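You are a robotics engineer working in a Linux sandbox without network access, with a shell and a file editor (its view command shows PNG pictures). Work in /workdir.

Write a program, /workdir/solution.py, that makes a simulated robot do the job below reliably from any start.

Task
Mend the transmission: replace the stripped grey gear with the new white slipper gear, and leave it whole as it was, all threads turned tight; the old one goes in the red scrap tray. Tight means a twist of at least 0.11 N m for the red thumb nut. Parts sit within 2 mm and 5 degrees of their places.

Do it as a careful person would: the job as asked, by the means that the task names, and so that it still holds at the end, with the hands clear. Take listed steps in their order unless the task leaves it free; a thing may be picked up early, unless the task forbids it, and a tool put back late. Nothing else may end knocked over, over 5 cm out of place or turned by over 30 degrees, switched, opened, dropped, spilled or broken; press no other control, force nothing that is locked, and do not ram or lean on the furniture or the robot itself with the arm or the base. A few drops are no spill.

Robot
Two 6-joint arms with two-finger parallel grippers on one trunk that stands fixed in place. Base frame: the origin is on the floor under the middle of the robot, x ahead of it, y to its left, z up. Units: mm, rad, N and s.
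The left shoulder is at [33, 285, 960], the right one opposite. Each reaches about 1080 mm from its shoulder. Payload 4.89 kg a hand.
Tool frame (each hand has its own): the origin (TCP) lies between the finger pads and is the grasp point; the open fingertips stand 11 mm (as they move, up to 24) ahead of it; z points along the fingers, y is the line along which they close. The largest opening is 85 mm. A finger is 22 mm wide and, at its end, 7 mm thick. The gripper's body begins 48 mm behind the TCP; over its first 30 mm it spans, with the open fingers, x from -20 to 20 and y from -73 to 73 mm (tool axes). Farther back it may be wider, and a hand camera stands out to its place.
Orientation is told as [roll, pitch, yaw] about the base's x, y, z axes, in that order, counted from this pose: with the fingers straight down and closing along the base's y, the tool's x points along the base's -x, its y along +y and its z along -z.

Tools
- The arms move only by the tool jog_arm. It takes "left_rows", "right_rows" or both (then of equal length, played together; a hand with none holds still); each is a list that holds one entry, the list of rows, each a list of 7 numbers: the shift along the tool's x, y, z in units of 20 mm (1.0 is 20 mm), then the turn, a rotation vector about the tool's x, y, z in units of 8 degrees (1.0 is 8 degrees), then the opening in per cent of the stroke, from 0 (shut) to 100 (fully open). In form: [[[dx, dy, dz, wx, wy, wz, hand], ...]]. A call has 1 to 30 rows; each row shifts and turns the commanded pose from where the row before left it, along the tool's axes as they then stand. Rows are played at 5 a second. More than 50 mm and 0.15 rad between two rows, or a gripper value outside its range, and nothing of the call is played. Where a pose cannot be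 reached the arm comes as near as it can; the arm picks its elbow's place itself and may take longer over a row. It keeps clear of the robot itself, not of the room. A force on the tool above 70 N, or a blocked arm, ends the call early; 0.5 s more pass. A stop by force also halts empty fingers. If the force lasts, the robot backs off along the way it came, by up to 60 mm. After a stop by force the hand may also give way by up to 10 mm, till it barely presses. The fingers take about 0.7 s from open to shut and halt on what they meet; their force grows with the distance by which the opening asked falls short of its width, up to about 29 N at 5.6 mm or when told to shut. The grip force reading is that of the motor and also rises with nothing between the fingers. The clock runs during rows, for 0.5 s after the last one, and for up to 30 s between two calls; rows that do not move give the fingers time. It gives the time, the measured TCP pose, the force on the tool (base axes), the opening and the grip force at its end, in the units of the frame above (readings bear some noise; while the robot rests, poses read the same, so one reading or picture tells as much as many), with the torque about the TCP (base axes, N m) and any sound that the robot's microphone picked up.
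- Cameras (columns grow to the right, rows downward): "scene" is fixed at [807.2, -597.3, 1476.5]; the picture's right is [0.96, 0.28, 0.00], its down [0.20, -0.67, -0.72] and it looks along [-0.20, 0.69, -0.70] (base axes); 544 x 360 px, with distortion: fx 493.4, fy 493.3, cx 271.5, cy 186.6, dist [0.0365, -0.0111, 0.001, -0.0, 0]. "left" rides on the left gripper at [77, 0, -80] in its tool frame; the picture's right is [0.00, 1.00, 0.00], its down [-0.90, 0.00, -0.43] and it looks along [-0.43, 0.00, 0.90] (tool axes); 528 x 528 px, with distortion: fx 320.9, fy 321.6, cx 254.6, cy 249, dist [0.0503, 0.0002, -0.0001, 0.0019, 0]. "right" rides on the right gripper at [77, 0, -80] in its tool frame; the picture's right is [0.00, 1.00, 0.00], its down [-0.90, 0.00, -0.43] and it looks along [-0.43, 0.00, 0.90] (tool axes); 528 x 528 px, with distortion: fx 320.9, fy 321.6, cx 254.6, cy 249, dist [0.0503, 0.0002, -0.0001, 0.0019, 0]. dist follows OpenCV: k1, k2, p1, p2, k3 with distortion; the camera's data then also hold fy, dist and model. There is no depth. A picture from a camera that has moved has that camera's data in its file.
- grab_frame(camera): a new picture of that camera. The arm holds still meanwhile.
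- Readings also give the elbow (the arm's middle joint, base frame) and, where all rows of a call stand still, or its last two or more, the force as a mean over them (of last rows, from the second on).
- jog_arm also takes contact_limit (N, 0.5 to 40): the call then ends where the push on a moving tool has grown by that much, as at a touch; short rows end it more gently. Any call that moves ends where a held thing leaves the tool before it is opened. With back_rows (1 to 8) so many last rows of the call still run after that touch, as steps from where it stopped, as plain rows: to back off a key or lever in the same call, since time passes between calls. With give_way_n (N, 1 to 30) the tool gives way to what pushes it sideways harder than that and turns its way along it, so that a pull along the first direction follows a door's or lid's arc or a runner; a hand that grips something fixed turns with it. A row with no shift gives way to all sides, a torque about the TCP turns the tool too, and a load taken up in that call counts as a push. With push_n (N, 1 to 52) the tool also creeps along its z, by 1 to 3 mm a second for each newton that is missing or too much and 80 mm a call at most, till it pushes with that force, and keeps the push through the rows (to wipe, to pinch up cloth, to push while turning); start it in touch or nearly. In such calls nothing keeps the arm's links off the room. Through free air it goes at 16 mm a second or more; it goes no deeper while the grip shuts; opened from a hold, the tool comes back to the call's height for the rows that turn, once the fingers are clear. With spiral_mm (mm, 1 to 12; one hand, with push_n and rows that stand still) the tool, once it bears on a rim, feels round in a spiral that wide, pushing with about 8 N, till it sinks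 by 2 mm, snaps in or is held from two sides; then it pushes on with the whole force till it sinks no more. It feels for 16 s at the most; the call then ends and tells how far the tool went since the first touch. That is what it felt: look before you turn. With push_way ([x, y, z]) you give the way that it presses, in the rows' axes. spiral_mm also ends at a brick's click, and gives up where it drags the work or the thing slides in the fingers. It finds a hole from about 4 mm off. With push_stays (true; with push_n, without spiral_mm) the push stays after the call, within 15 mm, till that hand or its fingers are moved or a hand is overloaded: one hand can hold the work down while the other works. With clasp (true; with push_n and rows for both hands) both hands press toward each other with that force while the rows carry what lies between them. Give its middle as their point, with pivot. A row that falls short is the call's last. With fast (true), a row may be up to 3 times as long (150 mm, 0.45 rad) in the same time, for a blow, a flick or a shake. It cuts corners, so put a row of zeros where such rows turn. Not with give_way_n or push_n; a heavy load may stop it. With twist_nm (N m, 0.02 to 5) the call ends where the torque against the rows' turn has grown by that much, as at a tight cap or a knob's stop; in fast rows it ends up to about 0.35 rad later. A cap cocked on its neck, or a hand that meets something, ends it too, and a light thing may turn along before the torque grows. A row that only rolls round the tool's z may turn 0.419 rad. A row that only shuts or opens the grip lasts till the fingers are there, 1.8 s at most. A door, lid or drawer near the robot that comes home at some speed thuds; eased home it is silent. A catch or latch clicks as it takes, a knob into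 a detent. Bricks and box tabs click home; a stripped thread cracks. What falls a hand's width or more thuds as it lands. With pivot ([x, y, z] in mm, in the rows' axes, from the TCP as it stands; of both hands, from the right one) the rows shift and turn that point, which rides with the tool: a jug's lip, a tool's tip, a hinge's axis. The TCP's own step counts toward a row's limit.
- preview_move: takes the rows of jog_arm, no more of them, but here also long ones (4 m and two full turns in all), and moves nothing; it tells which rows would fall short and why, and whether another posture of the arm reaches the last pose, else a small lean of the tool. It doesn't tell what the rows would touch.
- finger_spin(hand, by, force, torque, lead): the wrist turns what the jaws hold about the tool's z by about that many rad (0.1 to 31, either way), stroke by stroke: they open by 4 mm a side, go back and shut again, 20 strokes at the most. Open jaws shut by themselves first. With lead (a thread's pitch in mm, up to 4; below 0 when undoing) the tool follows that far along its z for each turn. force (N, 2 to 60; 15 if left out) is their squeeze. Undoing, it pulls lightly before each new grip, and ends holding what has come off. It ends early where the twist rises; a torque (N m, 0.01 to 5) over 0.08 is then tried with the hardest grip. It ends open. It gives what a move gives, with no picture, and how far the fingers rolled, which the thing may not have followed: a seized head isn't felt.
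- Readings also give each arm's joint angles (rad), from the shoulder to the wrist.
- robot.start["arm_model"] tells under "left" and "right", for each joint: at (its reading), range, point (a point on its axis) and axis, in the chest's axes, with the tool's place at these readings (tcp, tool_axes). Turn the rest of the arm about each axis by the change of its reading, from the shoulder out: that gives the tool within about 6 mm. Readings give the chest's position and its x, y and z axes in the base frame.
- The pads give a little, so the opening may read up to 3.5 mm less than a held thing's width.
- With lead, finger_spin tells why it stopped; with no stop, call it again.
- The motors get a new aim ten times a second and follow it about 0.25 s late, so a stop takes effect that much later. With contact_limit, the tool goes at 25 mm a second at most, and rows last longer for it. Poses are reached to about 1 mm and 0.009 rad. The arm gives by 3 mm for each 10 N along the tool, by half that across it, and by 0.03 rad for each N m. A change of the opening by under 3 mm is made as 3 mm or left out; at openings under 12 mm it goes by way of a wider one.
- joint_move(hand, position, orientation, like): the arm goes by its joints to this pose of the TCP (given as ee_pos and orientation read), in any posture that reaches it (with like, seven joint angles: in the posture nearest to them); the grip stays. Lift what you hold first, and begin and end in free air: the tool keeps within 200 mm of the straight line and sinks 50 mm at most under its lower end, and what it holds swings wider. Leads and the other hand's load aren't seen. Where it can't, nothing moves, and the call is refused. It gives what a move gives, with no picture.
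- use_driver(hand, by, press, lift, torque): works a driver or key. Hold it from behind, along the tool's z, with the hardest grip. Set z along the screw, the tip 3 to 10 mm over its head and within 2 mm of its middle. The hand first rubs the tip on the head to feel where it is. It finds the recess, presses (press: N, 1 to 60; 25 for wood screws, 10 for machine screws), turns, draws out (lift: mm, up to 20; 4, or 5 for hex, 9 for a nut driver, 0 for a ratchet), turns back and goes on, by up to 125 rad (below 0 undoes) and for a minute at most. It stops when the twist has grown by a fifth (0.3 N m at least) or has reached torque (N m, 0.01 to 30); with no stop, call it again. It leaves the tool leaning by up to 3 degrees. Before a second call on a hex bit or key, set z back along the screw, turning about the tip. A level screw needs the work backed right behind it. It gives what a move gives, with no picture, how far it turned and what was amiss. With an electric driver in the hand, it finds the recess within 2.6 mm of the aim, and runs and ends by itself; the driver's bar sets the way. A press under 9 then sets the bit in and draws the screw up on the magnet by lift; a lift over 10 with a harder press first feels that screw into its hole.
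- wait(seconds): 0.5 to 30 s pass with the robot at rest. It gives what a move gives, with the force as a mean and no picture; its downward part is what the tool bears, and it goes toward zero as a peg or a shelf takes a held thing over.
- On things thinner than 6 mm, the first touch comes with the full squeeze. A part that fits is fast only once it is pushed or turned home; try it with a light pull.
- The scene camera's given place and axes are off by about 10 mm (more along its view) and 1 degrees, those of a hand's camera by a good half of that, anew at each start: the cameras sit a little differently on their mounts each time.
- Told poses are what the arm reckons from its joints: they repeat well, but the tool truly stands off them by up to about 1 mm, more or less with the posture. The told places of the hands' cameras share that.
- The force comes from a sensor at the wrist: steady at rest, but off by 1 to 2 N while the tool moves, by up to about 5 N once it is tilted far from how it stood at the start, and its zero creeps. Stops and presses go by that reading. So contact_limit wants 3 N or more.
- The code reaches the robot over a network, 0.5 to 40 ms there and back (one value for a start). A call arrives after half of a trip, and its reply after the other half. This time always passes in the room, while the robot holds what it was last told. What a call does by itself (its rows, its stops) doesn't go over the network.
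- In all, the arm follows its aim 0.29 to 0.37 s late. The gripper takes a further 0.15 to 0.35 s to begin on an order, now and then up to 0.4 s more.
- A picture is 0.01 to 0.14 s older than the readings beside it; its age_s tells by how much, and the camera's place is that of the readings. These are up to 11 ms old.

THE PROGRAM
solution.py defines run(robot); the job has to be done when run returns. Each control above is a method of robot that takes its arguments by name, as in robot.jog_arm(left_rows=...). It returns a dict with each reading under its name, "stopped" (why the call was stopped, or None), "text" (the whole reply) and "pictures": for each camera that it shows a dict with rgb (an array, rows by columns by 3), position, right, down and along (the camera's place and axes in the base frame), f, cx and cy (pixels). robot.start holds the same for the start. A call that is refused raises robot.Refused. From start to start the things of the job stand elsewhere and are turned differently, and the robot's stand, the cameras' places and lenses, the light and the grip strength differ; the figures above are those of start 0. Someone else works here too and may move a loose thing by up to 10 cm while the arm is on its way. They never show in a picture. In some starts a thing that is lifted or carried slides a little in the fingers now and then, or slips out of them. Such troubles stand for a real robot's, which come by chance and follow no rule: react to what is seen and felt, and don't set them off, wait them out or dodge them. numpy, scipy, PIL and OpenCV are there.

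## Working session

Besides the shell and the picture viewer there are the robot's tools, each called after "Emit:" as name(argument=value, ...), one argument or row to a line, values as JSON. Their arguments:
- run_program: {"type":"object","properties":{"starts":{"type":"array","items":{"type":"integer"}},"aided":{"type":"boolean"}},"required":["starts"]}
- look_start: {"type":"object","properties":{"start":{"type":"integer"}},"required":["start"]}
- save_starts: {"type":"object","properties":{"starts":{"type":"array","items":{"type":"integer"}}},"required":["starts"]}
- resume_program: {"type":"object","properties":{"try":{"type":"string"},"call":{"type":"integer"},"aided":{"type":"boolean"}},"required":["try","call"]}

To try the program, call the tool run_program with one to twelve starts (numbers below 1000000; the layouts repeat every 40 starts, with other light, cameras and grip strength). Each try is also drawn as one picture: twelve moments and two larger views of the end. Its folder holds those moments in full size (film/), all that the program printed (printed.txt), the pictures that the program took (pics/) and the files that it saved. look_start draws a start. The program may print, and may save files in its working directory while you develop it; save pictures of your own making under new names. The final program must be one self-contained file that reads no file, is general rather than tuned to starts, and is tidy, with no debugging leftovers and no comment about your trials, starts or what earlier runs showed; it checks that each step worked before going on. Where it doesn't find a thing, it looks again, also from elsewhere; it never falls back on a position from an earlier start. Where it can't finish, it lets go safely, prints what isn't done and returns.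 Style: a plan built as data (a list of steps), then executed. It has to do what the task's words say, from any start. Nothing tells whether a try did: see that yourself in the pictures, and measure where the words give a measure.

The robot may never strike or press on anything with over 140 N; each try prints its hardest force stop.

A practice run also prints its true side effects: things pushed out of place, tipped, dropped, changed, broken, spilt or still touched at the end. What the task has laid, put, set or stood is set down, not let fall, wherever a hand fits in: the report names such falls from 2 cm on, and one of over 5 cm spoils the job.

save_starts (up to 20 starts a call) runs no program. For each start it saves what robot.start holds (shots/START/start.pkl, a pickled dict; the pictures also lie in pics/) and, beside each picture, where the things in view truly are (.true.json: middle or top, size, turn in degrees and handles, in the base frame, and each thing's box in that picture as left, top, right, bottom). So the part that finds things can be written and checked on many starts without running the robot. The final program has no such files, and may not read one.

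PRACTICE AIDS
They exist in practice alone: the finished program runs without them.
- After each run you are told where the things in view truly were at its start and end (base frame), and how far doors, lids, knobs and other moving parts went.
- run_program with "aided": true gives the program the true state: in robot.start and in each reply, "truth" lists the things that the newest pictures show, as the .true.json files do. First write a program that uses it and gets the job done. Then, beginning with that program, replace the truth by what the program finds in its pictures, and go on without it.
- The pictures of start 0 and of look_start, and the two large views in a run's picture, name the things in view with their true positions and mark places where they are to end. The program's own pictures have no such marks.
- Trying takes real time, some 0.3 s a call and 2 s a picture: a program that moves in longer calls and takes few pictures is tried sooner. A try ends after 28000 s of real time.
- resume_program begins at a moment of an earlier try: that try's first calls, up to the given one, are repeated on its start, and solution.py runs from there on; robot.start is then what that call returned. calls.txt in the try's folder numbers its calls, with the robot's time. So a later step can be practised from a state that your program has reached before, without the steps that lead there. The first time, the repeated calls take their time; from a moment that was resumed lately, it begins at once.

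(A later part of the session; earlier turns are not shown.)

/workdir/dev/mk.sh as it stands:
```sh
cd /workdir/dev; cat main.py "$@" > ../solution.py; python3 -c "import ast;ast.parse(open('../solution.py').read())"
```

```bash
cd /workdir && sed -n 820,1210p dev/main.py
```

```text
        self.set_down(part, BENCH)
        if not self.see(part, self.hover(spot, arm.aim[2], yaw), spot, 15):
            self.seek(part)

    def line_up(self, part, yaw=0.0):
        """Brings the held part's bore over the shaft; gives how far it sits off the TCP, along the tool's x."""
        arm = self.arm
        self.carry(dict(to=self.axis, yaw=0))
        self.carry(dict(yaw=yaw, rest=1))
        underside = arm.position[2] - grip_height(part, 0)
        seen = find_round(arm.look(), part.held, arm.position[:2], underside, 6)
        offset = 0.0 if seen is None else (seen - arm.position[:2]) @ arm.axes[:2, 0]
        if abs(offset) > 2.6 or seen is None and part is not COVER:
            raise Setback(f"the {part.name} sits askew in the fingers")
        arm.centre_on(self.axis + offset * heading(yaw))
        return offset

    def lower_onto_shaft(self, part, rise, slack):
        """Lowers the held part until it rests so far over its seat, feeling for the shaft if it lands on it."""
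        arm, z = self.arm, grip_height(part, BENCH + part.seat) + rise
        self.carry(dict(z=z - 3, step=3), contact_limit=6)
        if arm.position[2] > z + slack:
            arm.feel_round(8)
            self.carry(dict(z=z - 3, step=3), contact_limit=6)
        if arm.position[2] > z + 4:
            raise Setback(f"the {part.name} does not go down to its seat")

    def put_on(self, part, rise):
        """Takes a part from the bench and leaves it on the shaft, so far over its seat."""
        if part not in self.stack:
            self.pick_up(part)
            self.line_up(part)
            self.lower_onto_shaft(part, rise, 4)
            self.note_fitted(part)
            self.let_go(part, 12)

    def note_fitted(self, part):
        self.held = None
        self.stack.append(part)
        self.places.pop(part, None)

    def confirm(self, part):
        if not self.sight_shaft() and not self.feel_for(part):
            raise Setback(f"the {part.name} is not on the shaft")

    # The nut

    def nut_is_fast(self):
        """Pulls lightly on the gripped nut to feel whether the thread holds it."""
        for _ in range(2):
            self.arm.go(dict(dz=2.5, rest=2))
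            if self.arm.lift < self.arm.free_lift - 2.8:
                return True
        return False

    def regrip_nut(self, yaw):
        """Lets the nut go, winds the wrist to this yaw and grips again."""
        arm, z = self.arm, grip_height(NUT, self.seat_of(NUT))
        arm.go(dict(z=z), dict(gap=NUT.width + 11), dict(to=self.axis), dict(yaw=yaw, rest=1))
        arm.read(self.robot.wait(seconds=0.5))
        arm.free_twist = arm.twist
        self.grip(NUT)

    def turn_nut(self, start, end, **options):
        """One stroke of the wrist, following the thread; False if it was stopped."""
        arm = self.arm
        self.regrip_nut(start)
        done = arm.move(dict(yaw=(start + end) / 2), dict(dz=(end - start) / (2 * np.pi)), dict(yaw=end), **options)
        self.nut_rise = np.clip(self.nut_rise + (arm.yaw - start) / (2 * np.pi), 0, THREAD)
        return done

    def unscrew(self):
        """Undoes the nut and ends gripping it."""
        low, high = self.arm.yaw_range()
        for _ in range(12):
            self.turn_nut(low, high)
            if self.nut_rise > THREAD / 2 and not self.nut_is_fast():
                self.nut_rise = THREAD
                return
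        raise Setback("the thumb nut does not come off")

    def start_thread(self):
        """Sets the held nut on the shaft and turns it, about its own axis, until the thread has it."""
        arm = self.arm
        self.carry(dict(to=self.axis, yaw=0))
        high = arm.yaw_range()[1]
        offset = self.line_up(NUT, high)
        self.lower_onto_shaft(NUT, THREAD, 1.3)
        axis, z = arm.aim[:2] - offset * heading(arm.yaw), arm.position[2]
        for end in (high - 3.0, high - 5.6):
            yaws = np.linspace(arm.yaw, end, 25)[1:]
            self.carry(dict(z=z - 2), *[dict(to=axis + offset * heading(yaw), yaw=yaw) for yaw in yaws], dict(z=z))
            if self.nut_is_fast():
                self.nut_rise = THREAD - 0.5
                self.note_fitted(NUT)
                return
        raise Setback("the thumb nut does not catch the thread")

    def strain_nut(self):
        """Turns the nut on in small steps, until it is amply tight or the pads slip; gives the twist that it bore."""
        arm = self.arm
        self.regrip_nut(arm.yaw_range()[1])
        twists, borne = [0.0, 0.0], 0.0
        while borne < 2 * TIGHT and len(twists) < 40:
            arm.go(dict(yaw=arm.yaw - 0.06))
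            twists.append(arm.twist - arm.free_twist)
            borne = max(borne, np.mean(twists[-3:]))
        return borne

    # The steps of the plan

    def survey(self):
        """Finds the transmission, the scrap tray and the new gear."""
        if self.map is None:
            self.shaft = self.find_transmission()
        self.use()
        shots = [self.hover(self.shaft, OVERVIEW), self.scene()]
        self.tray = first_found(*(find_tray(shot, self.shaft, 300) for shot in shots))
        if self.tray is None:
            self.seek_tray()
        if not any(self.see(NEW_GEAR, shot, self.shaft, 350) for shot in shots):
            self.seek(NEW_GEAR)

    def find_transmission(self):
        def pictures():
            yield from (Shot(picture) for picture in self.robot.start["pictures"].values())
            for arm in self.arms:
                self.stand_aside(arm)
            yield self.scene()
            for arm in self.arms:
                for angle in (-0.6, 0.0, 0.6):
                    arm.go(dict(to=[*(arm.base + 700 * heading(angle)), BENCH + 330], rest=1))
                    yield arm.look()
                self.stand_aside(arm)

        self.arm = None
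        for shot in pictures():
            place = find_motor_plate(shot)
            if place is not None:
                return place
        raise Setback("the transmission is not to be seen")

    def take_off(self, part):
        """Takes a part off the shaft and stands it on the bench."""
        if part in self.stack:
            self.use()
            self.lift_off(part)
            self.park()

    def scrap(self, part):
        """Takes the old gear off the shaft and lays it in the tray."""
        self.use([*self.tray[0], CARRY + 25])
        self.tray = first_found(find_tray(self.hover(self.tray[0], TRAVEL + 30), self.tray[0], 130))
        if self.tray is None:
            self.seek_tray()
        if part in self.stack:
            self.lift_off(part)
        else:
            self.pick_up(part)
        arm = self.arm
        for _ in range(4):
            middle, angle = self.tray
            choices = [yaw for yaw in angle + np.pi * np.array([-1.5, -0.5, 0.5, 1.5]) if abs(yaw) < 2.2]
            self.carry(dict(to=arm.within(middle, arm.aim[2], 2), yaw=self.grip_yaw(part, middle, choices), rest=1))
            seen = find_tray(arm.look(), middle, 130)
            if seen is None:
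                break
            if distance(seen[0], middle) < 8 and distance(arm.position, middle) < 8:
                self.set_down(part, BENCH + 5, wider=8)
                place = find_round(self.hover(middle, TRAVEL - 30, arm.yaw), part.loose, middle, BENCH + 4, 25)
                if place is None:
                    raise Setback(f"the {part.name} is not to be seen in the tray")
                del self.places[part]
                self.sight_shaft()
                return
            self.tray = seen
        raise Setback("the scrap tray is not where it was seen")

    def fit(self, part):
        """Puts a part from the bench onto the shaft."""
        self.put_on(part, 0)
        self.confirm(part)

    def screw_on(self, part):
        """Starts the nut on its thread, runs it down and tightens it."""
        if part in self.stack:
            self.sight_shaft()
            self.take_hold(part, self.axis, self.seat_of(part))
            if not self.nut_is_fast():
                self.stack.remove(part)
                self.lift(part)
                self.start_thread()
        else:
            self.pick_up(part)
            self.start_thread()
        low, high = self.arm.yaw_range()
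        borne = 0.0
        for stroke in range(14):
            if self.turn_nut(high, low, twist_nm=0.08) and stroke < 8 or self.nut_rise > 1.5:
                continue
            borne = self.strain_nut()
            if borne > 1.5 * TIGHT:
                break
        if borne < 1.2 * TIGHT:
            raise Setback(f"the {part.name} bears only {borne:.2f} N m")
        print(f"The {part.name} bears {borne:.2f} N m.")
        self.nut_rise = 0.0
        self.let_go(part)
        self.confirm(part)

    def snap_on(self, part):
        """Sets the cover over the gear and presses it home with the shut fingers."""
        self.put_on(part, 1.5)
        arm, top = self.arm, BENCH + part.seat + part.height + 24
        arm.go(dict(z=top + 10, step=15), dict(to=self.axis, gap=0))
        arm.heard = ""
        arm.move(dict(z=top - 20, step=1.5), contact_limit=32)
        snapped = "snap" in arm.heard
        arm.go(dict(z=top + 15, step=10))
        if not snapped:
            self.lift_off(part)
            raise Setback(f"the {part.name} did not snap home")
        self.confirm(part)

    def withdraw(self):
        """Takes the hand clear of the work."""
        if self.arm:
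            self.rise()
            self.arm.go(dict(to=self.arm.within(self.arm.aim, OVERVIEW), gap=OPEN))

    # After a setback

    def free_the_hand(self):
        """Stands a held part on the bench, or lets go of what is not lifted, and raises the hand."""
        arm = self.arm
        if self.held:
            self.carry(dict(z=max(arm.aim[2], grip_height(self.held, CARRY)), step=8), dict(pitch=0))
            self.park()
        elif arm:
            arm.move(dict(gap=min(OPEN, arm.gap + 12) if arm.squeeze > 5 else arm.opening))
            self.rise()

    def recover(self, part=None):
        """Frees the hand and finds out where the step's part has ended: on the shaft or on the bench."""
        self.free_the_hand()
        if part is None:
            return
        if distance(self.places.get(part, self.shaft), self.shaft) < 40:
            found = self.feel_for(part)
            self.stack = [other for other in self.stack if other is not part]
            if found:
                self.note_fitted(part)
                return
        place = self.places.get(part, self.shaft)
        if part in self.awkward or not (self.search(part) and self.stands_near(part, self.places[part], 20)):
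            self.awkward.discard(part)
            self.stand_up(part, place)

    def stand_up(self, part, spot):
        """Takes a part that has tumbled to a free place and turns it over, time after time, until it stands."""
        for _ in range(5):
            waist, axis = self.find_tumbled(part, spot)
            for other, place in list(self.places.items()):
                if other is not part and distance(place, waist) < other.radius + 35:
                    self.pick_up(other)
                    self.park()
                    waist, axis = self.find_tumbled(part, waist[:2])
            spot, yaw = self.turning_place(part)
            lean = self.grip_tumbled(part, waist, axis, distance(waist, spot) < 30, yaw)
            arm = self.arm
            self.carry(dict(to=spot, yaw=yaw), dict(pitch=lean))
            self.carry(dict(z=BENCH + 40 + part.radius, step=20))
            self.carry(dict(z=BENCH + 10, step=3), contact_limit=4)
            self.held = None
            arm.go(dict(gap=min(OPEN, arm.gap + 16), rest=3))
            self.rise()
            if self.stands_near(part, spot, 60):
                return
        raise Setback(f"the {part.name} cannot be stood upright")

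    def find_tumbled(self, part, near):
        """The waist and the axis of a part that may lie any way up, on the bench or on the transmission."""
        bench, vivid = self.map, part.shape.colour in ("red", "green")
        allowed = bench.bare | bench.disc(self.shaft, 250 * vivid)
        for place, radius in self.other_things(part):
            allowed &= ~bench.disc(place, 1.5 * radius * (not vivid))
        low = [part.height / 2 + 2]
        for shot, centre, span in self.wide_looks(near):
            guess = find_patch([shot], part, bench, allowed & bench.disc(centre, span), low)
            if guess is None:
                continue
            self.use([*guess[:2], TRAVEL])
            shots = self.close_looks(guess)
            middle = find_patch(shots, part, bench, bench.disc(guess, 30), range(6, 66, 6) if vivid else low)
            pose = None if middle is None else fit_pose(shots, part, middle)
            if pose:
                waist, axis = pose
                if abs(axis[2]) > 0.92:
                    underside = waist[2] - part.shape.waist if vivid else BENCH
                    axis = np.array([0, 0, 1.0 if self.see_upright(part, shots, waist, 2.5, underside) else -1.0])
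                self.places[part] = waist[:2]
                return waist, axis
            allowed &= ~bench.disc(guess, 15)
        raise Setback(f"the {part.name} is not to be seen")

    def turning_place(self, part):
        """A spot and a yaw at which the hand has the room and the reach to lean to both sides."""
        bench, choices = self.map, []
        room = bench.room([(place, radius + 10) for place, radius in self.other_things(part)])
        for yaw in YAWS:
            wrists = [bench.grid[..., :2] + 250 * np.sin(lean) * heading(yaw) for lean in LEAN]
            margin = np.min([self.arm.margin(wrist, TRAVEL) for wrist in wrists], axis=0)
            worth = np.minimum(bench.lane(room, yaw, 120), 50) + 2 * np.minimum(room, part.radius + 30)
            worth -= 0.03 * distance(bench.grid, self.shaft) + 2 * np.maximum(0, 50 - margin)
            choices.append((worth.max(), bench.grid.reshape(-1, 3)[worth.argmax(), :2], yaw))
        return max(choices, key=lambda choice: choice[0])[1:]

    def grip_tumbled(self, part, waist, axis, in_lane, lane_yaw):
        """Grips and lifts a tumbled part; gives the lean of the hand that brings it nearest to upright."""
        arm, width, either_way_up = self.arm, 2 * part.shape.drums[0][0], len(part.shape.drums) == 1
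        if abs(axis[2]) == 1:
            yaws = np.r_[lane_yaw, YAWS]
        else:
            yaws = np.clip(wrapped(np.arctan2(axis[1], axis[0]) + np.array([0, np.pi])), *arm.yaw_range())
        along_lane = yaws[in_lane & (np.abs(yaws - lane_yaw) < 0.5)]
        yaw = along_lane[0] if len(along_lane) else self.grip_yaw(part, waist[:2], yaws, width)
        turn = np.arctan2(-axis[:2] @ heading(yaw), axis[2])
        turn = 0.15 + wrapped(turn - 0.15, np.pi if either_way_up else 2 * np.pi)
        lean = np.clip(np.clip(turn, *LEAN) - turn, *LEAN) if len(along_lane) else 0.0
        last_lean = np.clip(lean + turn, *LEAN)
        on_pad = [-9 * np.sin(lean) if lean else -5 * np.sin(last_lean), 0, tips_ahead(width) - 3]
        point = waist - tool_axes(yaw, lean) @ on_pad
        point[2] = max(point[2], BENCH + 1 + tips_ahead(width) * np.cos(lean) + 11 * abs(np.sin(lean)))
        arm.go(dict(to=point[:2], yaw=yaw, gap=width + 14), dict(pitch=lean), dict(z=point[2] + 45, step=20))
        if not self.reach_round(width, point[:2], point[2]):
            raise Setback(f"the fingers met something on their way to the {part.name}")
        arm.go(dict(gap=0))
        if arm.gap < 7:
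            raise Setback(f"the fingers missed the {part.name}")
        self.lift(part, part.radius)
        return last_lean


def first_found(*results):
    return next((result for result in results if result is not None), None)


Step = namedtuple("Step", "words action parts")
PLAN = [
    Step("find the transmission, the scrap tray and the white gear", Job.survey, ()),
    Step("take off the cover", Job.take_off, (COVER,)),
    Step("unscrew the thumb nut", Job.take_off, (NUT,)),
    Step("take off the spring", Job.take_off, (SPRING,)),
    Step("take off the pressure plate", Job.take_off, (PLATE,)),
    Step("lay the grey gear in the scrap tray", Job.scrap, (OLD_GEAR,)),
    Step("fit the white gear", Job.fit, (NEW_GEAR,)),
    Step("put back the pressure plate", Job.fit, (PLATE,)),
    Step("put back the spring", Job.fit, (SPRING,)),
    Step("screw the thumb nut on tight", Job.screw_on, (NUT,)),
    Step("snap the cover back on", Job.snap_on, (COVER,)),
    Step("take the hands clear", Job.withdraw, ()),
]


def succeeds(robot, attempts):
    """Makes one attempt after the other, each a list of calls, until one gets through; tells what went wrong."""
    for calls in attempts:
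        try:
            for action, *arguments in calls:
                action(*arguments)
            return True
        except (Setback, robot.Refused, ValueError, cv2.error) as trouble:
            print(f"Setback: {trouble}")
    return False


def run(robot):
    job = Job(robot)
    for number, step in enumerate(PLAN):
        work, mend = (step.action, job, *step.parts), (job.recover, *step.parts)
        if not succeeds(robot, [[work]] + [[mend, work]] * (ATTEMPTS - 1)):
            succeeds(robot, [[(job.free_the_hand,), (job.withdraw,)]] * 3)
            print("Not done: " + "; ".join(left.words for left in PLAN[number:-1]))
            return
    print("The transmission is mended.")
```

```bash
cd /workdir && sh dev/mk.sh && cmp solution.py dev/main.py && echo same && grep -n -i -E "truth|open\(|pickle|debug|start [0-9]|trial" solution.py; python3 -m pyflakes solution.py 2>&1 | head
```

```text
same
341:    def misfit(trial, matches):
343:            shot.place(trial)
345:        return np.concatenate(gaps + [0.1 * (trial - told) / spread])
python3.13: No module named pyflakes
```

Emit:
run_program(
  starts=[1000,1001,1002,1003,1004,1005,1006,1007,1008,1009,1010,1011],
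)

```text
start 1000: the program ran to its end; ended at 481 s after 294 calls; force stops 0; side effects: none; picture: runs/032_start1000/film.png
truly, at the start (base frame, mm): white slipper gear middle [833.0, -133.0, 754.0], turned -157.0 degrees; silver pressure plate middle [721.0, 14.0, 807.0], turned -45.0 degrees; green slipper spring middle [721.0, 14.0, 818.0], turned -45.0 degrees; red thumb nut middle [721.0, 14.0, 829.0], turned -45.0 degrees; clear gear cover middle [721.0, 14.0, 815.0], turned -45.0 degrees; stripped grey gear middle [721.0, 14.0, 798.0], turned -45.0 degrees; red scrap tray top [666.0, -72.0, 754.0], turned 53.0 degrees; red scrap tray middle [666.0, -72.0, 761.0], turned 53.0 degrees
truly, at the end (base frame, mm): white slipper gear middle [721.0, 15.0, 798.0], turned -123.0 degrees; silver pressure plate middle [721.0, 15.0, 807.0], turned 42.0 degrees; green slipper spring middle [721.0, 15.0, 818.0], turned -48.0 degrees; red thumb nut middle [721.0, 14.0, 829.0], turned 49.0 degrees; clear gear cover middle [721.0, 14.0, 815.0], turned -45.0 degrees; stripped grey gear middle [668.0, -71.0, 758.0], turned -83.0 degrees; red scrap tray top [666.0, -72.0, 754.0], turned 53.0 degrees; red scrap tray middle [666.0, -72.0, 761.0], turned 53.0 degrees; green pack plug middle [889.0, 13.0, 753.0], turned 49.0 degrees; green pack lead middle [926.0, -28.0, 753.0]; gold pack plug middle [928.0, 52.0, 753.0], turned 49.0 degrees; gold pack lead middle [965.0, 10.0, 753.0]; charge current dial middle [955.0, 203.0, 806.0], turned to 0.0 degrees (shut -60.0, open 60.0); charger start key middle [987.0, 172.0, 800.0], slid to -0.0 (shut 0.0, open 2.0); green label pack middle [994.0, -95.0, 758.0], turned -45.0 degrees; gold label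 pack middle [1032.0, -56.0, 758.0], turned -45.0 degrees
truly, parts that move: charge current dial turns from -60 (shut) to 60 (open) degrees: 0 at the start, 0 to 0 on the way, 0 at the end; charger start key slides from 0 (shut) to 2 (open) mm: -0 at the start, -0 to -0 on the way, -0 at the end; load test key slides from 0 (shut) to 2 (open) mm: -0 at the start, -0 to -0 on the way, -0 at the end
The thumb nut bears 0.26 N m.
The transmission is mended.

start 1001: the program ran to its end; ended at 508 s after 308 calls; force stops 0; side effects: none; picture: runs/032_start1001/film.png
truly, at the start (base frame, mm): white slipper gear middle [867.0, -147.0, 754.0], turned -29.0 degrees; silver pressure plate middle [792.0, 85.0, 807.0], turned -45.0 degrees; green slipper spring middle [792.0, 85.0, 818.0], turned -45.0 degrees; red thumb nut middle [792.0, 85.0, 829.0], turned -45.0 degrees; clear gear cover middle [792.0, 85.0, 815.0], turned -45.0 degrees; stripped grey gear middle [792.0, 85.0, 798.0], turned -45.0 degrees; red scrap tray top [888.0, 113.0, 757.0], turned -131.0 degrees
truly, at the end (base frame, mm): white slipper gear middle [792.0, 85.0, 798.0], turned 16.0 degrees; silver pressure plate middle [792.0, 85.0, 807.0], turned -46.0 degrees; green slipper spring middle [791.0, 85.0, 818.0], turned -47.0 degrees; red thumb nut middle [792.0, 85.0, 829.0], turned 44.0 degrees; clear gear cover middle [792.0, 85.0, 815.0], turned -45.0 degrees; stripped grey gear middle [892.0, 114.0, 761.0], turned -85.0 degrees; red scrap tray top [888.0, 113.0, 757.0], turned -131.0 degrees; red scrap tray middle [888.0, 114.0, 764.0], turned -131.0 degrees; green pack plug middle [960.0, 83.0, 753.0], turned 49.0 degrees; green pack lead middle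 [997.0, 42.0, 753.0]; gold pack plug middle [998.0, 122.0, 753.0], turned 49.0 degrees; gold pack lead middle [1036.0, 81.0, 753.0]; green label pack middle [1064.0, -25.0, 758.0], turned -45.0 degrees; gold label pack middle [1103.0, 14.0, 758.0], turned -45.0 degrees; pack charger middle [1071.0, 265.0, 776.0], turned -45.0 degrees; pack checker middle [1170.0, 145.0, 765.0], turned -45.0 degrees
truly, parts that move: charge current dial turns from -60 (shut) to 60 (open) degrees: 0 at the start, 0 to 0 on the way, 0 at the end; charger start key slides from 0 (shut) to 2 (open) mm: -0 at the start, -0 to -0 on the way, -0 at the end; load test key slides from 0 (shut) to 2 (open) mm: -0 at the start, -0 to -0 on the way, -0 at the end
The thumb nut bears 0.24 N m.
The transmission is mended.

start 1002: the program ran to its end; ended at 478 s after 307 calls; force stops 0; side effects: none; picture: runs/032_start1002/film.png
truly, at the start (base frame, mm): white slipper gear middle [788.0, -53.0, 754.0], turned 98.0 degrees; silver pressure plate middle [651.0, 14.0, 807.0], turned -45.0 degrees; green slipper spring middle [651.0, 14.0, 818.0], turned -45.0 degrees; red thumb nut middle [651.0, 14.0, 829.0], turned -45.0 degrees; clear gear cover middle [651.0, 14.0, 815.0], turned -45.0 degrees; stripped grey gear middle [651.0, 14.0, 798.0], turned -45.0 degrees; red scrap tray top [584.0, -89.0, 754.0], turned -161.0 degrees; red scrap tray middle [584.0, -89.0, 761.0], turned -161.0 degrees; sponge middle [771.0, 332.0, 765.0]; charge current dial middle [885.0, 203.0, 806.0], turned to 0.0 degrees (shut -60.0, open 60.0); green pack plug middle [818.0, 13.0, 753.0], turned 49.0 degrees; gold pack plug middle [857.0, 52.0, 753.0], turned 49.0 degrees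; charger start key middle [916.0, 171.0, 800.0], slid to -0.0 (shut 0.0, open 2.0)
truly, at the end (base frame, mm): white slipper gear middle [651.0, 15.0, 798.0], turned 96.0 degrees; silver pressure plate middle [650.0, 14.0, 807.0], turned -47.0 degrees; green slipper spring middle [650.0, 14.0, 818.0], turned -50.0 degrees; red thumb nut middle [651.0, 14.0, 829.0], turned 36.0 degrees; clear gear cover middle [651.0, 14.0, 815.0], turned -45.0 degrees; stripped grey gear middle [587.0, -89.0, 758.0], turned -115.0 degrees; red scrap tray top [584.0, -89.0, 754.0], turned -161.0 degrees; red scrap tray middle [584.0, -89.0, 761.0], turned -161.0 degrees; green pack plug middle [818.0, 13.0, 753.0], turned 49.0 degrees; green pack lead middle [855.0, -29.0, 753.0]; gold pack plug middle [857.0, 52.0, 753.0], turned 49.0 degrees; gold pack lead middle [894.0, 10.0, 753.0]; charge current dial middle [885.0, 203.0, 806.0], turned to 0.0 degrees (shut -60.0, open 60.0); charger start key middle [916.0, 171.0, 800.0], slid to -0.0 (shut 0.0, open 2.0); green label pack middle [923.0, -95.0, 758.0], turned -45.0 degrees; gold label pack middle [962.0, -57.0, 758.0], turned -45.0 degrees
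truly, parts that move: charge current dial turns from -60 (shut) to 60 (open) degrees: 0 at the start, 0 to 0 on the way, 0 at the end; charger start key slides from 0 (shut) to 2 (open) mm: -0 at the start, -0 to -0 on the way, -0 at the end; load test key slides from 0 (shut) to 2 (open) mm: -0 at the start, -0 to -0 on the way, -0 at the end
The thumb nut bears 0.21 N m.
The transmission is mended.

start 1003: the program ran to its end; ended at 464 s after 281 calls; force stops 0; side effects: none; picture: runs/032_start1003/film.png
truly, at the start (base frame, mm): white slipper gear middle [751.0, -105.0, 754.0], turned 57.0 degrees; silver pressure plate middle [686.0, -21.0, 807.0], turned -45.0 degrees; green slipper spring middle [686.0, -21.0, 818.0], turned -45.0 degrees; red thumb nut middle [686.0, -21.0, 829.0], turned -45.0 degrees; clear gear cover middle [686.0, -21.0, 815.0], turned -45.0 degrees; stripped grey gear middle [686.0, -21.0, 798.0], turned -45.0 degrees; red scrap tray top [613.0, -107.0, 754.0], turned 61.0 degrees; red scrap tray middle [613.0, -107.0, 761.0], turned 61.0 degrees; sponge middle [806.0, 297.0, 765.0]; charge current dial middle [920.0, 168.0, 806.0], turned to 0.0 degrees (shut -60.0, open 60.0)
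truly, at the end (base frame, mm): white slipper gear middle [686.0, -21.0, 798.0], turned -70.0 degrees; silver pressure plate middle [686.0, -21.0, 807.0], turned -46.0 degrees; green slipper spring middle [686.0, -21.0, 818.0], turned -47.0 degrees; red thumb nut middle [686.0, -21.0, 829.0], turned 48.0 degrees; clear gear cover middle [686.0, -21.0, 815.0], turned -45.0 degrees; stripped grey gear middle [614.0, -105.0, 758.0], turned -74.0 degrees; red scrap tray top [613.0, -107.0, 754.0], turned 61.0 degrees; red scrap tray middle [613.0, -107.0, 761.0], turned 61.0 degrees; green pack plug middle [854.0, -22.0, 753.0], turned 49.0 degrees; green pack lead middle [891.0, -64.0, 753.0]; gold pack plug middle [892.0, 17.0, 753.0], turned 49.0 degrees; gold pack lead middle [930.0, -25.0, 753.0]; charge current dial middle [920.0, 168.0, 806.0], turned to 0.0 degrees (shut -60.0, open 60.0); charger start key middle [952.0, 136.0, 800.0], slid to -0.0 (shut 0.0, open 2.0); green label pack middle [958.0, -130.0, 758.0], turned -45.0 degrees; gold label pack middle [997.0, -92.0, 758.0], turned -45.0 degrees
truly, parts that move: charge current dial turns from -60 (shut) to 60 (open) degrees: 0 at the start, 0 to 0 on the way, 0 at the end; charger start key slides from 0 (shut) to 2 (open) mm: -0 at the start, -0 to -0 on the way, -0 at the end
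The thumb nut bears 0.24 N m.
The transmission is mended.

start 1004: the program ran to its end; ended at 491 s after 313 calls; force stops 0; side effects: none; picture: runs/032_start1004/film.png
truly, at the start (base frame, mm): white slipper gear middle [761.0, -115.0, 754.0], turned -92.0 degrees; silver pressure plate middle [721.0, 14.0, 807.0], turned -45.0 degrees; green slipper spring middle [721.0, 14.0, 818.0], turned -45.0 degrees; red thumb nut middle [721.0, 14.0, 829.0], turned -45.0 degrees; clear gear cover middle [721.0, 14.0, 815.0], turned -45.0 degrees; stripped grey gear middle [721.0, 14.0, 798.0], turned -45.0 degrees; red scrap tray top [552.0, 71.0, 754.0], turned -45.0 degrees; red scrap tray middle [552.0, 71.0, 761.0], turned -45.0 degrees; sponge middle [841.0, 332.0, 765.0]; charge current dial middle [955.0, 203.0, 806.0], turned to 0.0 degrees (shut -60.0, open 60.0)
truly, at the end (base frame, mm): white slipper gear middle [722.0, 14.0, 798.0], turned -116.0 degrees; silver pressure plate middle [722.0, 14.0, 807.0], turned -25.0 degrees; green slipper spring middle [721.0, 14.0, 818.0], turned 29.0 degrees; red thumb nut middle [721.0, 14.0, 829.0], turned 45.0 degrees; clear gear cover middle [721.0, 14.0, 815.0], turned -45.0 degrees; stripped grey gear middle [554.0, 70.0, 758.0], turned 0.0 degrees; red scrap tray top [552.0, 71.0, 754.0], turned -45.0 degrees; green pack plug middle [889.0, 13.0, 753.0], turned 49.0 degrees; red scrap tray middle [552.0, 71.0, 761.0], turned -45.0 degrees; green pack lead middle [926.0, -29.0, 753.0]; gold pack plug middle [928.0, 52.0, 753.0], turned 49.0 degrees; gold pack lead middle [965.0, 10.0, 753.0]; charge current dial middle [955.0, 203.0, 806.0], turned to 0.0 degrees (shut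 -60.0, open 60.0); charger start key middle [987.0, 171.0, 800.0], slid to -0.0 (shut 0.0, open 2.0); green label pack middle [993.0, -95.0, 758.0], turned -45.0 degrees; gold label pack middle [1032.0, -57.0, 758.0], turned -45.0 degrees
truly, parts that move: charge current dial turns from -60 (shut) to 60 (open) degrees: 0 at the start, 0 to 0 on the way, 0 at the end; charger start key slides from 0 (shut) to 2 (open) mm: -0 at the start, -0 to -0 on the way, -0 at the end; load test key slides from 0 (shut) to 2 (open) mm: -0 at the start, -0 to -0 on the way, -0 at the end
Setback: the pressure plate slipped out
The thumb nut bears 0.23 N m.
The transmission is mended.

start 1005: the program ran to its end; ended at 525 s after 323 calls; force stops 0; side effects: none; picture: runs/032_start1005/film.png
truly, at the start (base frame, mm): white slipper gear middle [742.0, -118.0, 754.0], turned -151.0 degrees; silver pressure plate middle [686.0, -21.0, 807.0], turned -45.0 degrees; green slipper spring middle [686.0, -21.0, 818.0], turned -45.0 degrees; red thumb nut middle [686.0, -21.0, 829.0], turned -45.0 degrees; clear gear cover middle [686.0, -21.0, 815.0], turned -45.0 degrees; stripped grey gear middle [686.0, -21.0, 798.0], turned -45.0 degrees; red scrap tray top [665.0, -175.0, 754.0], turned -46.0 degrees; red scrap tray middle [665.0, -175.0, 761.0], turned -46.0 degrees; sponge middle [806.0, 297.0, 765.0]
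truly, at the end (base frame, mm): white slipper gear middle [686.0, -21.0, 798.0], turned 140.0 degrees; silver pressure plate middle [686.0, -21.0, 807.0], turned -46.0 degrees; green slipper spring middle [686.0, -21.0, 818.0], turned -48.0 degrees; red thumb nut middle [686.0, -21.0, 829.0], turned 82.0 degrees; clear gear cover middle [686.0, -21.0, 815.0], turned -45.0 degrees; stripped grey gear middle [668.0, -175.0, 758.0], turned -1.0 degrees; red scrap tray top [665.0, -175.0, 754.0], turned -46.0 degrees; red scrap tray middle [665.0, -175.0, 761.0], turned -46.0 degrees; green pack plug middle [854.0, -23.0, 753.0], turned 49.0 degrees; green pack lead middle [891.0, -64.0, 753.0]; gold pack plug middle [892.0, 16.0, 753.0], turned 49.0 degrees; gold pack lead middle [930.0, -25.0, 753.0]; charge current dial middle [920.0, 168.0, 806.0], turned to 0.0 degrees (shut -60.0, open 60.0); charger start key middle [952.0, 136.0, 800.0], slid to -0.0 (shut 0.0, open 2.0); green label pack middle [958.0, -131.0, 758.0], turned -45.0 degrees; gold label pack middle [997.0, -92.0, 758.0], turned -45.0 degrees
truly, parts that move: charge current dial turns from -60 (shut) to 60 (open) degrees: 0 at the start, 0 to 0 on the way, 0 at the end; charger start key slides from 0 (shut) to 2 (open) mm: -0 at the start, -0 to -0 on the way, -0 at the end; load test key slides from 0 (shut) to 2 (open) mm: -0 at the start, -0 to -0 on the way, -0 at the end
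Setback: the thumb nut sits askew in the fingers
The thumb nut bears 0.22 N m.
The transmission is mended.

start 1006: the program ran to its end; ended at 473 s after 285 calls; force stops 0; side effects: none; picture: runs/032_start1006/film.png
truly, at the start (base frame, mm): white slipper gear middle [813.0, -174.0, 754.0], turned 35.0 degrees; silver pressure plate middle [651.0, -56.0, 807.0], turned -45.0 degrees; green slipper spring middle [651.0, -56.0, 818.0], turned -45.0 degrees; red thumb nut middle [651.0, -56.0, 829.0], turned -45.0 degrees; clear gear cover middle [651.0, -56.0, 815.0], turned -45.0 degrees; stripped grey gear middle [651.0, -56.0, 798.0], turned -45.0 degrees; red scrap tray top [481.0, 0.0, 754.0], turned -45.0 degrees; red scrap tray middle [481.0, 0.0, 761.0], turned -45.0 degrees; sponge middle [771.0, 262.0, 765.0]
truly, at the end (base frame, mm): white slipper gear middle [651.0, -56.0, 798.0], turned 39.0 degrees; silver pressure plate middle [650.0, -56.0, 807.0], turned -47.0 degrees; green slipper spring middle [650.0, -56.0, 818.0], turned -48.0 degrees; red thumb nut middle [651.0, -56.0, 829.0], turned 45.0 degrees; clear gear cover middle [651.0, -56.0, 815.0], turned -45.0 degrees; stripped grey gear middle [482.0, 1.0, 758.0], turned 1.0 degrees; red scrap tray top [481.0, 0.0, 754.0], turned -45.0 degrees; green pack plug middle [818.0, -58.0, 753.0], turned 49.0 degrees; red scrap tray middle [481.0, 0.0, 761.0], turned -45.0 degrees; green pack lead middle [855.0, -99.0, 753.0]; gold pack plug middle [857.0, -19.0, 753.0], turned 49.0 degrees; gold pack lead middle [894.0, -60.0, 753.0]; charge current dial middle [885.0, 133.0, 806.0], turned to 0.0 degrees (shut -60.0, open 60.0); charger start key middle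 [916.0, 101.0, 800.0], slid to -0.0 (shut 0.0, open 2.0); green label pack middle [923.0, -166.0, 758.0], turned -45.0 degrees; gold label pack middle [962.0, -127.0, 758.0], turned -45.0 degrees
truly, parts that move: charge current dial turns from -60 (shut) to 60 (open) degrees: 0 at the start, 0 to 0 on the way, 0 at the end; charger start key slides from 0 (shut) to 2 (open) mm: -0 at the start, -0 to -0 on the way, -0 at the end; load test key slides from 0 (shut) to 2 (open) mm: -0 at the start, -0 to -0 on the way, -0 at the end
The thumb nut bears 0.24 N m.
The transmission is mended.

start 1007: the program ran to its end; ended at 481 s after 281 calls; force stops 0; side effects: none; picture: runs/032_start1007/film.png
truly, at the start (base frame, mm): white slipper gear middle [767.0, -228.0, 754.0], turned 102.0 degrees; silver pressure plate middle [686.0, -21.0, 807.0], turned -45.0 degrees; green slipper spring middle [686.0, -21.0, 818.0], turned -45.0 degrees; red thumb nut middle [686.0, -21.0, 829.0], turned -45.0 degrees; clear gear cover middle [686.0, -21.0, 815.0], turned -45.0 degrees; stripped grey gear middle [686.0, -21.0, 798.0], turned -45.0 degrees; red scrap tray top [516.0, 35.0, 754.0], turned -45.0 degrees; red scrap tray middle [516.0, 35.0, 761.0], turned -45.0 degrees; sponge middle [806.0, 297.0, 765.0]; charge current dial middle [920.0, 168.0, 806.0], turned to 0.0 degrees (shut -60.0, open 60.0); charger start key middle [952.0, 136.0, 800.0], slid to -0.0 (shut 0.0, open 2.0); green pack plug middle [854.0, -23.0, 753.0], turned 49.0 degrees; green pack lead middle [891.0, -64.0, 753.0]
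truly, at the end (base frame, mm): white slipper gear middle [686.0, -21.0, 798.0], turned 136.0 degrees; silver pressure plate middle [686.0, -21.0, 807.0], turned -46.0 degrees; green slipper spring middle [686.0, -21.0, 818.0], turned -47.0 degrees; red thumb nut middle [686.0, -21.0, 829.0], turned 49.0 degrees; clear gear cover middle [686.0, -21.0, 815.0], turned -45.0 degrees; stripped grey gear middle [519.0, 35.0, 758.0], turned 0.0 degrees; red scrap tray top [516.0, 35.0, 754.0], turned -45.0 degrees; green pack plug middle [854.0, -23.0, 753.0], turned 49.0 degrees; red scrap tray middle [516.0, 35.0, 761.0], turned -45.0 degrees; green pack lead middle [891.0, -64.0, 753.0]; gold pack plug middle [892.0, 16.0, 753.0], turned 49.0 degrees; gold pack lead middle [930.0, -25.0, 753.0]; charge current dial middle [920.0, 168.0, 806.0], turned to 0.0 degrees (shut -60.0, open 60.0); charger start key middle [952.0, 136.0, 800.0], slid to -0.0 (shut 0.0, open 2.0); green label pack middle [958.0, -131.0, 758.0], turned -45.0 degrees; gold label pack middle [997.0, -92.0, 758.0], turned -45.0 degrees
truly, parts that move: charge current dial turns from -60 (shut) to 60 (open) degrees: 0 at the start, 0 to 0 on the way, 0 at the end; charger start key slides from 0 (shut) to 2 (open) mm: -0 at the start, -0 to -0 on the way, -0 at the end; load test key slides from 0 (shut) to 2 (open) mm: -0 at the start, -0 to -0 on the way, -0 at the end
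The thumb nut bears 0.24 N m.
The transmission is mended.

start 1008: the program ran to its end; ended at 519 s after 321 calls; force stops 0; side effects: none; picture: runs/032_start1008/film.png
truly, at the start (base frame, mm): white slipper gear middle [879.0, -33.0, 754.0], turned -143.0 degrees; silver pressure plate middle [792.0, 85.0, 807.0], turned -45.0 degrees; green slipper spring middle [792.0, 85.0, 818.0], turned -45.0 degrees; red thumb nut middle [792.0, 85.0, 829.0], turned -45.0 degrees; clear gear cover middle [792.0, 85.0, 815.0], turned -45.0 degrees; stripped grey gear middle [792.0, 85.0, 798.0], turned -45.0 degrees; red scrap tray top [711.0, 6.0, 754.0], turned -25.0 degrees; sponge middle [912.0, 403.0, 765.0]; charge current dial middle [1026.0, 274.0, 806.0], turned to 0.0 degrees (shut -60.0, open 60.0); charger start key middle [1058.0, 242.0, 800.0], slid to -0.0 (shut 0.0, open 2.0); red scrap tray middle [711.0, 6.0, 761.0], turned -25.0 degrees
truly, at the end (base frame, mm): white slipper gear middle [792.0, 84.0, 798.0], turned -121.0 degrees; silver pressure plate middle [792.0, 85.0, 807.0], turned -47.0 degrees; green slipper spring middle [792.0, 85.0, 818.0], turned -39.0 degrees; red thumb nut middle [792.0, 85.0, 829.0], turned 44.0 degrees; clear gear cover middle [792.0, 85.0, 815.0], turned -45.0 degrees; stripped grey gear middle [713.0, 6.0, 758.0], turned 20.0 degrees; red scrap tray top [711.0, 6.0, 754.0], turned -25.0 degrees; red scrap tray middle [711.0, 6.0, 761.0], turned -25.0 degrees; green pack plug middle [960.0, 83.0, 753.0], turned 49.0 degrees; green pack lead middle [997.0, 42.0, 753.0]; gold pack plug middle [998.0, 122.0, 753.0], turned 49.0 degrees; gold pack lead middle [1036.0, 81.0, 753.0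]; charge current dial middle [1026.0, 274.0, 806.0], turned to 0.0 degrees (shut -60.0, open 60.0); charger start key middle [1058.0, 242.0, 800.0], slid to -0.0 (shut 0.0, open 2.0); green label pack middle [1064.0, -25.0, 758.0], turned -45.0 degrees; gold label pack middle [1103.0, 14.0, 758.0], turned -45.0 degrees
truly, parts that move: charge current dial turns from -60 (shut) to 60 (open) degrees: 0 at the start, 0 to 0 on the way, 0 at the end; charger start key slides from 0 (shut) to 2 (open) mm: -0 at the start, -0 to -0 on the way, -0 at the end; load test key slides from 0 (shut) to 2 (open) mm: -0 at the start, -0 to -0 on the way, -0 at the end
The thumb nut bears 0.22 N m.
The transmission is mended.

start 1009: the program ran to its end; ended at 473 s after 283 calls; force stops 0; side effects: none; picture: runs/032_start1009/film.png
truly, at the start (base frame, mm): white slipper gear middle [829.0, -129.0, 754.0], turned -168.0 degrees; silver pressure plate middle [686.0, -21.0, 807.0], turned -45.0 degrees; green slipper spring middle [686.0, -21.0, 818.0], turned -45.0 degrees; red thumb nut middle [686.0, -21.0, 829.0], turned -45.0 degrees; clear gear cover middle [686.0, -21.0, 815.0], turned -45.0 degrees; stripped grey gear middle [686.0, -21.0, 798.0], turned -45.0 degrees; red scrap tray top [777.0, 20.0, 757.0], turned -72.0 degrees; sponge middle [806.0, 297.0, 765.0]; red scrap tray middle [777.0, 20.0, 764.0], turned -72.0 degrees
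truly, at the end (base frame, mm): white slipper gear middle [686.0, -21.0, 798.0], turned -134.0 degrees; silver pressure plate middle [686.0, -21.0, 807.0], turned -46.0 degrees; green slipper spring middle [685.0, -21.0, 818.0], turned -48.0 degrees; red thumb nut middle [686.0, -21.0, 829.0], turned 48.0 degrees; clear gear cover middle [686.0, -21.0, 815.0], turned -45.0 degrees; stripped grey gear middle [779.0, 19.0, 761.0], turned -27.0 degrees; red scrap tray top [777.0, 20.0, 757.0], turned -72.0 degrees; red scrap tray middle [777.0, 20.0, 764.0], turned -72.0 degrees; green pack plug middle [854.0, -22.0, 753.0], turned 49.0 degrees; green pack lead middle [891.0, -64.0, 753.0]; gold pack plug middle [892.0, 17.0, 753.0], turned 49.0 degrees; gold pack lead middle [930.0, -25.0, 753.0]; charge current dial middle [920.0, 168.0, 806.0], turned to 0.0 degrees (shut -60.0, open 60.0); charger start key middle [952.0, 136.0, 800.0], slid to -0.0 (shut 0.0, open 2.0); green label pack middle [958.0, -130.0, 758.0], turned -45.0 degrees; gold label pack middle [997.0, -92.0, 758.0], turned -45.0 degrees
truly, parts that move: charge current dial turns from -60 (shut) to 60 (open) degrees: 0 at the start, 0 to 0 on the way, 0 at the end; charger start key slides from 0 (shut) to 2 (open) mm: -0 at the start, -0 to -0 on the way, -0 at the end; load test key slides from 0 (shut) to 2 (open) mm: -0 at the start, -0 to -0 on the way, -0 at the end
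The thumb nut bears 0.24 N m.
The transmission is mended.

start 1010: the program ran to its end; ended at 508 s after 323 calls; force stops 0; side effects: none; picture: runs/032_start1010/film.png
truly, at the start (base frame, mm): white slipper gear middle [627.0, -81.0, 754.0], turned 159.0 degrees; silver pressure plate middle [651.0, 85.0, 807.0], turned -45.0 degrees; green slipper spring middle [651.0, 85.0, 818.0], turned -45.0 degrees; red thumb nut middle [651.0, 85.0, 829.0], turned -45.0 degrees; clear gear cover middle [651.0, 85.0, 815.0], turned -45.0 degrees; stripped grey gear middle [651.0, 85.0, 798.0], turned -45.0 degrees; red scrap tray top [481.0, 141.0, 754.0], turned -45.0 degrees; sponge middle [771.0, 403.0, 765.0]; charge current dial middle [885.0, 274.0, 806.0], turned to 0.0 degrees (shut -60.0, open 60.0); red scrap tray middle [481.0, 141.0, 761.0], turned -45.0 degrees; charger start key middle [916.0, 242.0, 800.0], slid to -0.0 (shut 0.0, open 2.0); pack charger middle [930.0, 265.0, 776.0], turned -45.0 degrees
truly, at the end (base frame, mm): white slipper gear middle [651.0, 85.0, 798.0], turned 55.0 degrees; silver pressure plate middle [650.0, 85.0, 807.0], turned -56.0 degrees; green slipper spring middle [650.0, 85.0, 818.0], turned -50.0 degrees; red thumb nut middle [651.0, 85.0, 829.0], turned 23.0 degrees; clear gear cover middle [651.0, 85.0, 815.0], turned -45.0 degrees; stripped grey gear middle [484.0, 140.0, 758.0], turned -1.0 degrees; red scrap tray top [481.0, 141.0, 754.0], turned -45.0 degrees; green pack plug middle [818.0, 83.0, 753.0], turned 49.0 degrees; red scrap tray middle [481.0, 141.0, 761.0], turned -45.0 degrees; green pack lead middle [855.0, 42.0, 753.0]; gold pack plug middle [857.0, 122.0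, 753.0], turned 49.0 degrees; gold pack lead middle [894.0, 81.0, 753.0]; green label pack middle [923.0, -25.0, 758.0], turned -45.0 degrees; gold label pack middle [962.0, 14.0, 758.0], turned -45.0 degrees; pack charger middle [930.0, 265.0, 776.0], turned -45.0 degrees; pack checker middle [1029.0, 145.0, 765.0], turned -45.0 degrees
truly, parts that move: charge current dial turns from -60 (shut) to 60 (open) degrees: 0 at the start, 0 to 0 on the way, 0 at the end; charger start key slides from 0 (shut) to 2 (open) mm: -0 at the start, -0 to -0 on the way, -0 at the end; load test key slides from 0 (shut) to 2 (open) mm: -0 at the start, -0 to -0 on the way, -0 at the end
The thumb nut bears 0.21 N m.
The transmission is mended.

start 1011: the program ran to its end; ended at 512 s after 303 calls; force stops 0; side effects: none; picture: runs/032_start1011/film.png
truly, at the start (base frame, mm): white slipper gear middle [838.0, -37.0, 754.0], turned 36.0 degrees; silver pressure plate middle [721.0, 14.0, 807.0], turned -45.0 degrees; green slipper spring middle [721.0, 14.0, 818.0], turned -45.0 degrees; red thumb nut middle [721.0, 14.0, 829.0], turned -45.0 degrees; clear gear cover middle [721.0, 14.0, 815.0], turned -45.0 degrees; stripped grey gear middle [721.0, 14.0, 798.0], turned -45.0 degrees; red scrap tray top [552.0, 71.0, 754.0], turned -45.0 degrees; sponge middle [841.0, 332.0, 765.0]; charge current dial middle [955.0, 203.0, 806.0], turned to 0.0 degrees (shut -60.0, open 60.0); red scrap tray middle [552.0, 71.0, 761.0], turned -45.0 degrees; charger start key middle [987.0, 171.0, 800.0], slid to -0.0 (shut 0.0, open 2.0)
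truly, at the end (base frame, mm): white slipper gear middle [721.0, 14.0, 798.0], turned 12.0 degrees; silver pressure plate middle [721.0, 14.0, 807.0], turned -46.0 degrees; green slipper spring middle [721.0, 14.0, 818.0], turned -48.0 degrees; red thumb nut middle [721.0, 14.0, 829.0], turned 104.0 degrees; clear gear cover middle [721.0, 14.0, 815.0], turned -45.0 degrees; stripped grey gear middle [554.0, 70.0, 758.0], turned 0.0 degrees; red scrap tray top [552.0, 71.0, 754.0], turned -45.0 degrees; green pack plug middle [889.0, 13.0, 753.0], turned 49.0 degrees; red scrap tray middle [552.0, 71.0, 761.0], turned -45.0 degrees; green pack lead middle [926.0, -29.0, 753.0]; gold pack plug middle [928.0, 52.0, 753.0], turned 49.0 degrees; gold pack lead middle [965.0, 10.0, 753.0]; charger start key middle [987.0, 171.0, 800.0], slid to -0.0 (shut 0.0, open 2.0); green label pack middle [993.0, -95.0, 758.0], turned -45.0 degrees; gold label pack middle [1032.0, -57.0, 758.0], turned -45.0 degrees; pack charger middle [1001.0, 194.0, 776.0], turned -45.0 degrees
truly, parts that move: charge current dial turns from -60 (shut) to 60 (open) degrees: 0 at the start, 0 to 0 on the way, 0 at the end; charger start key slides from 0 (shut) to 2 (open) mm: -0 at the start, -0 to -0 on the way, -0 at the end; load test key slides from 0 (shut) to 2 (open) mm: -0 at the start, -0 to -0 on the way, -0 at the end
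The thumb nut bears 0.24 N m.
The transmission is mended.
```

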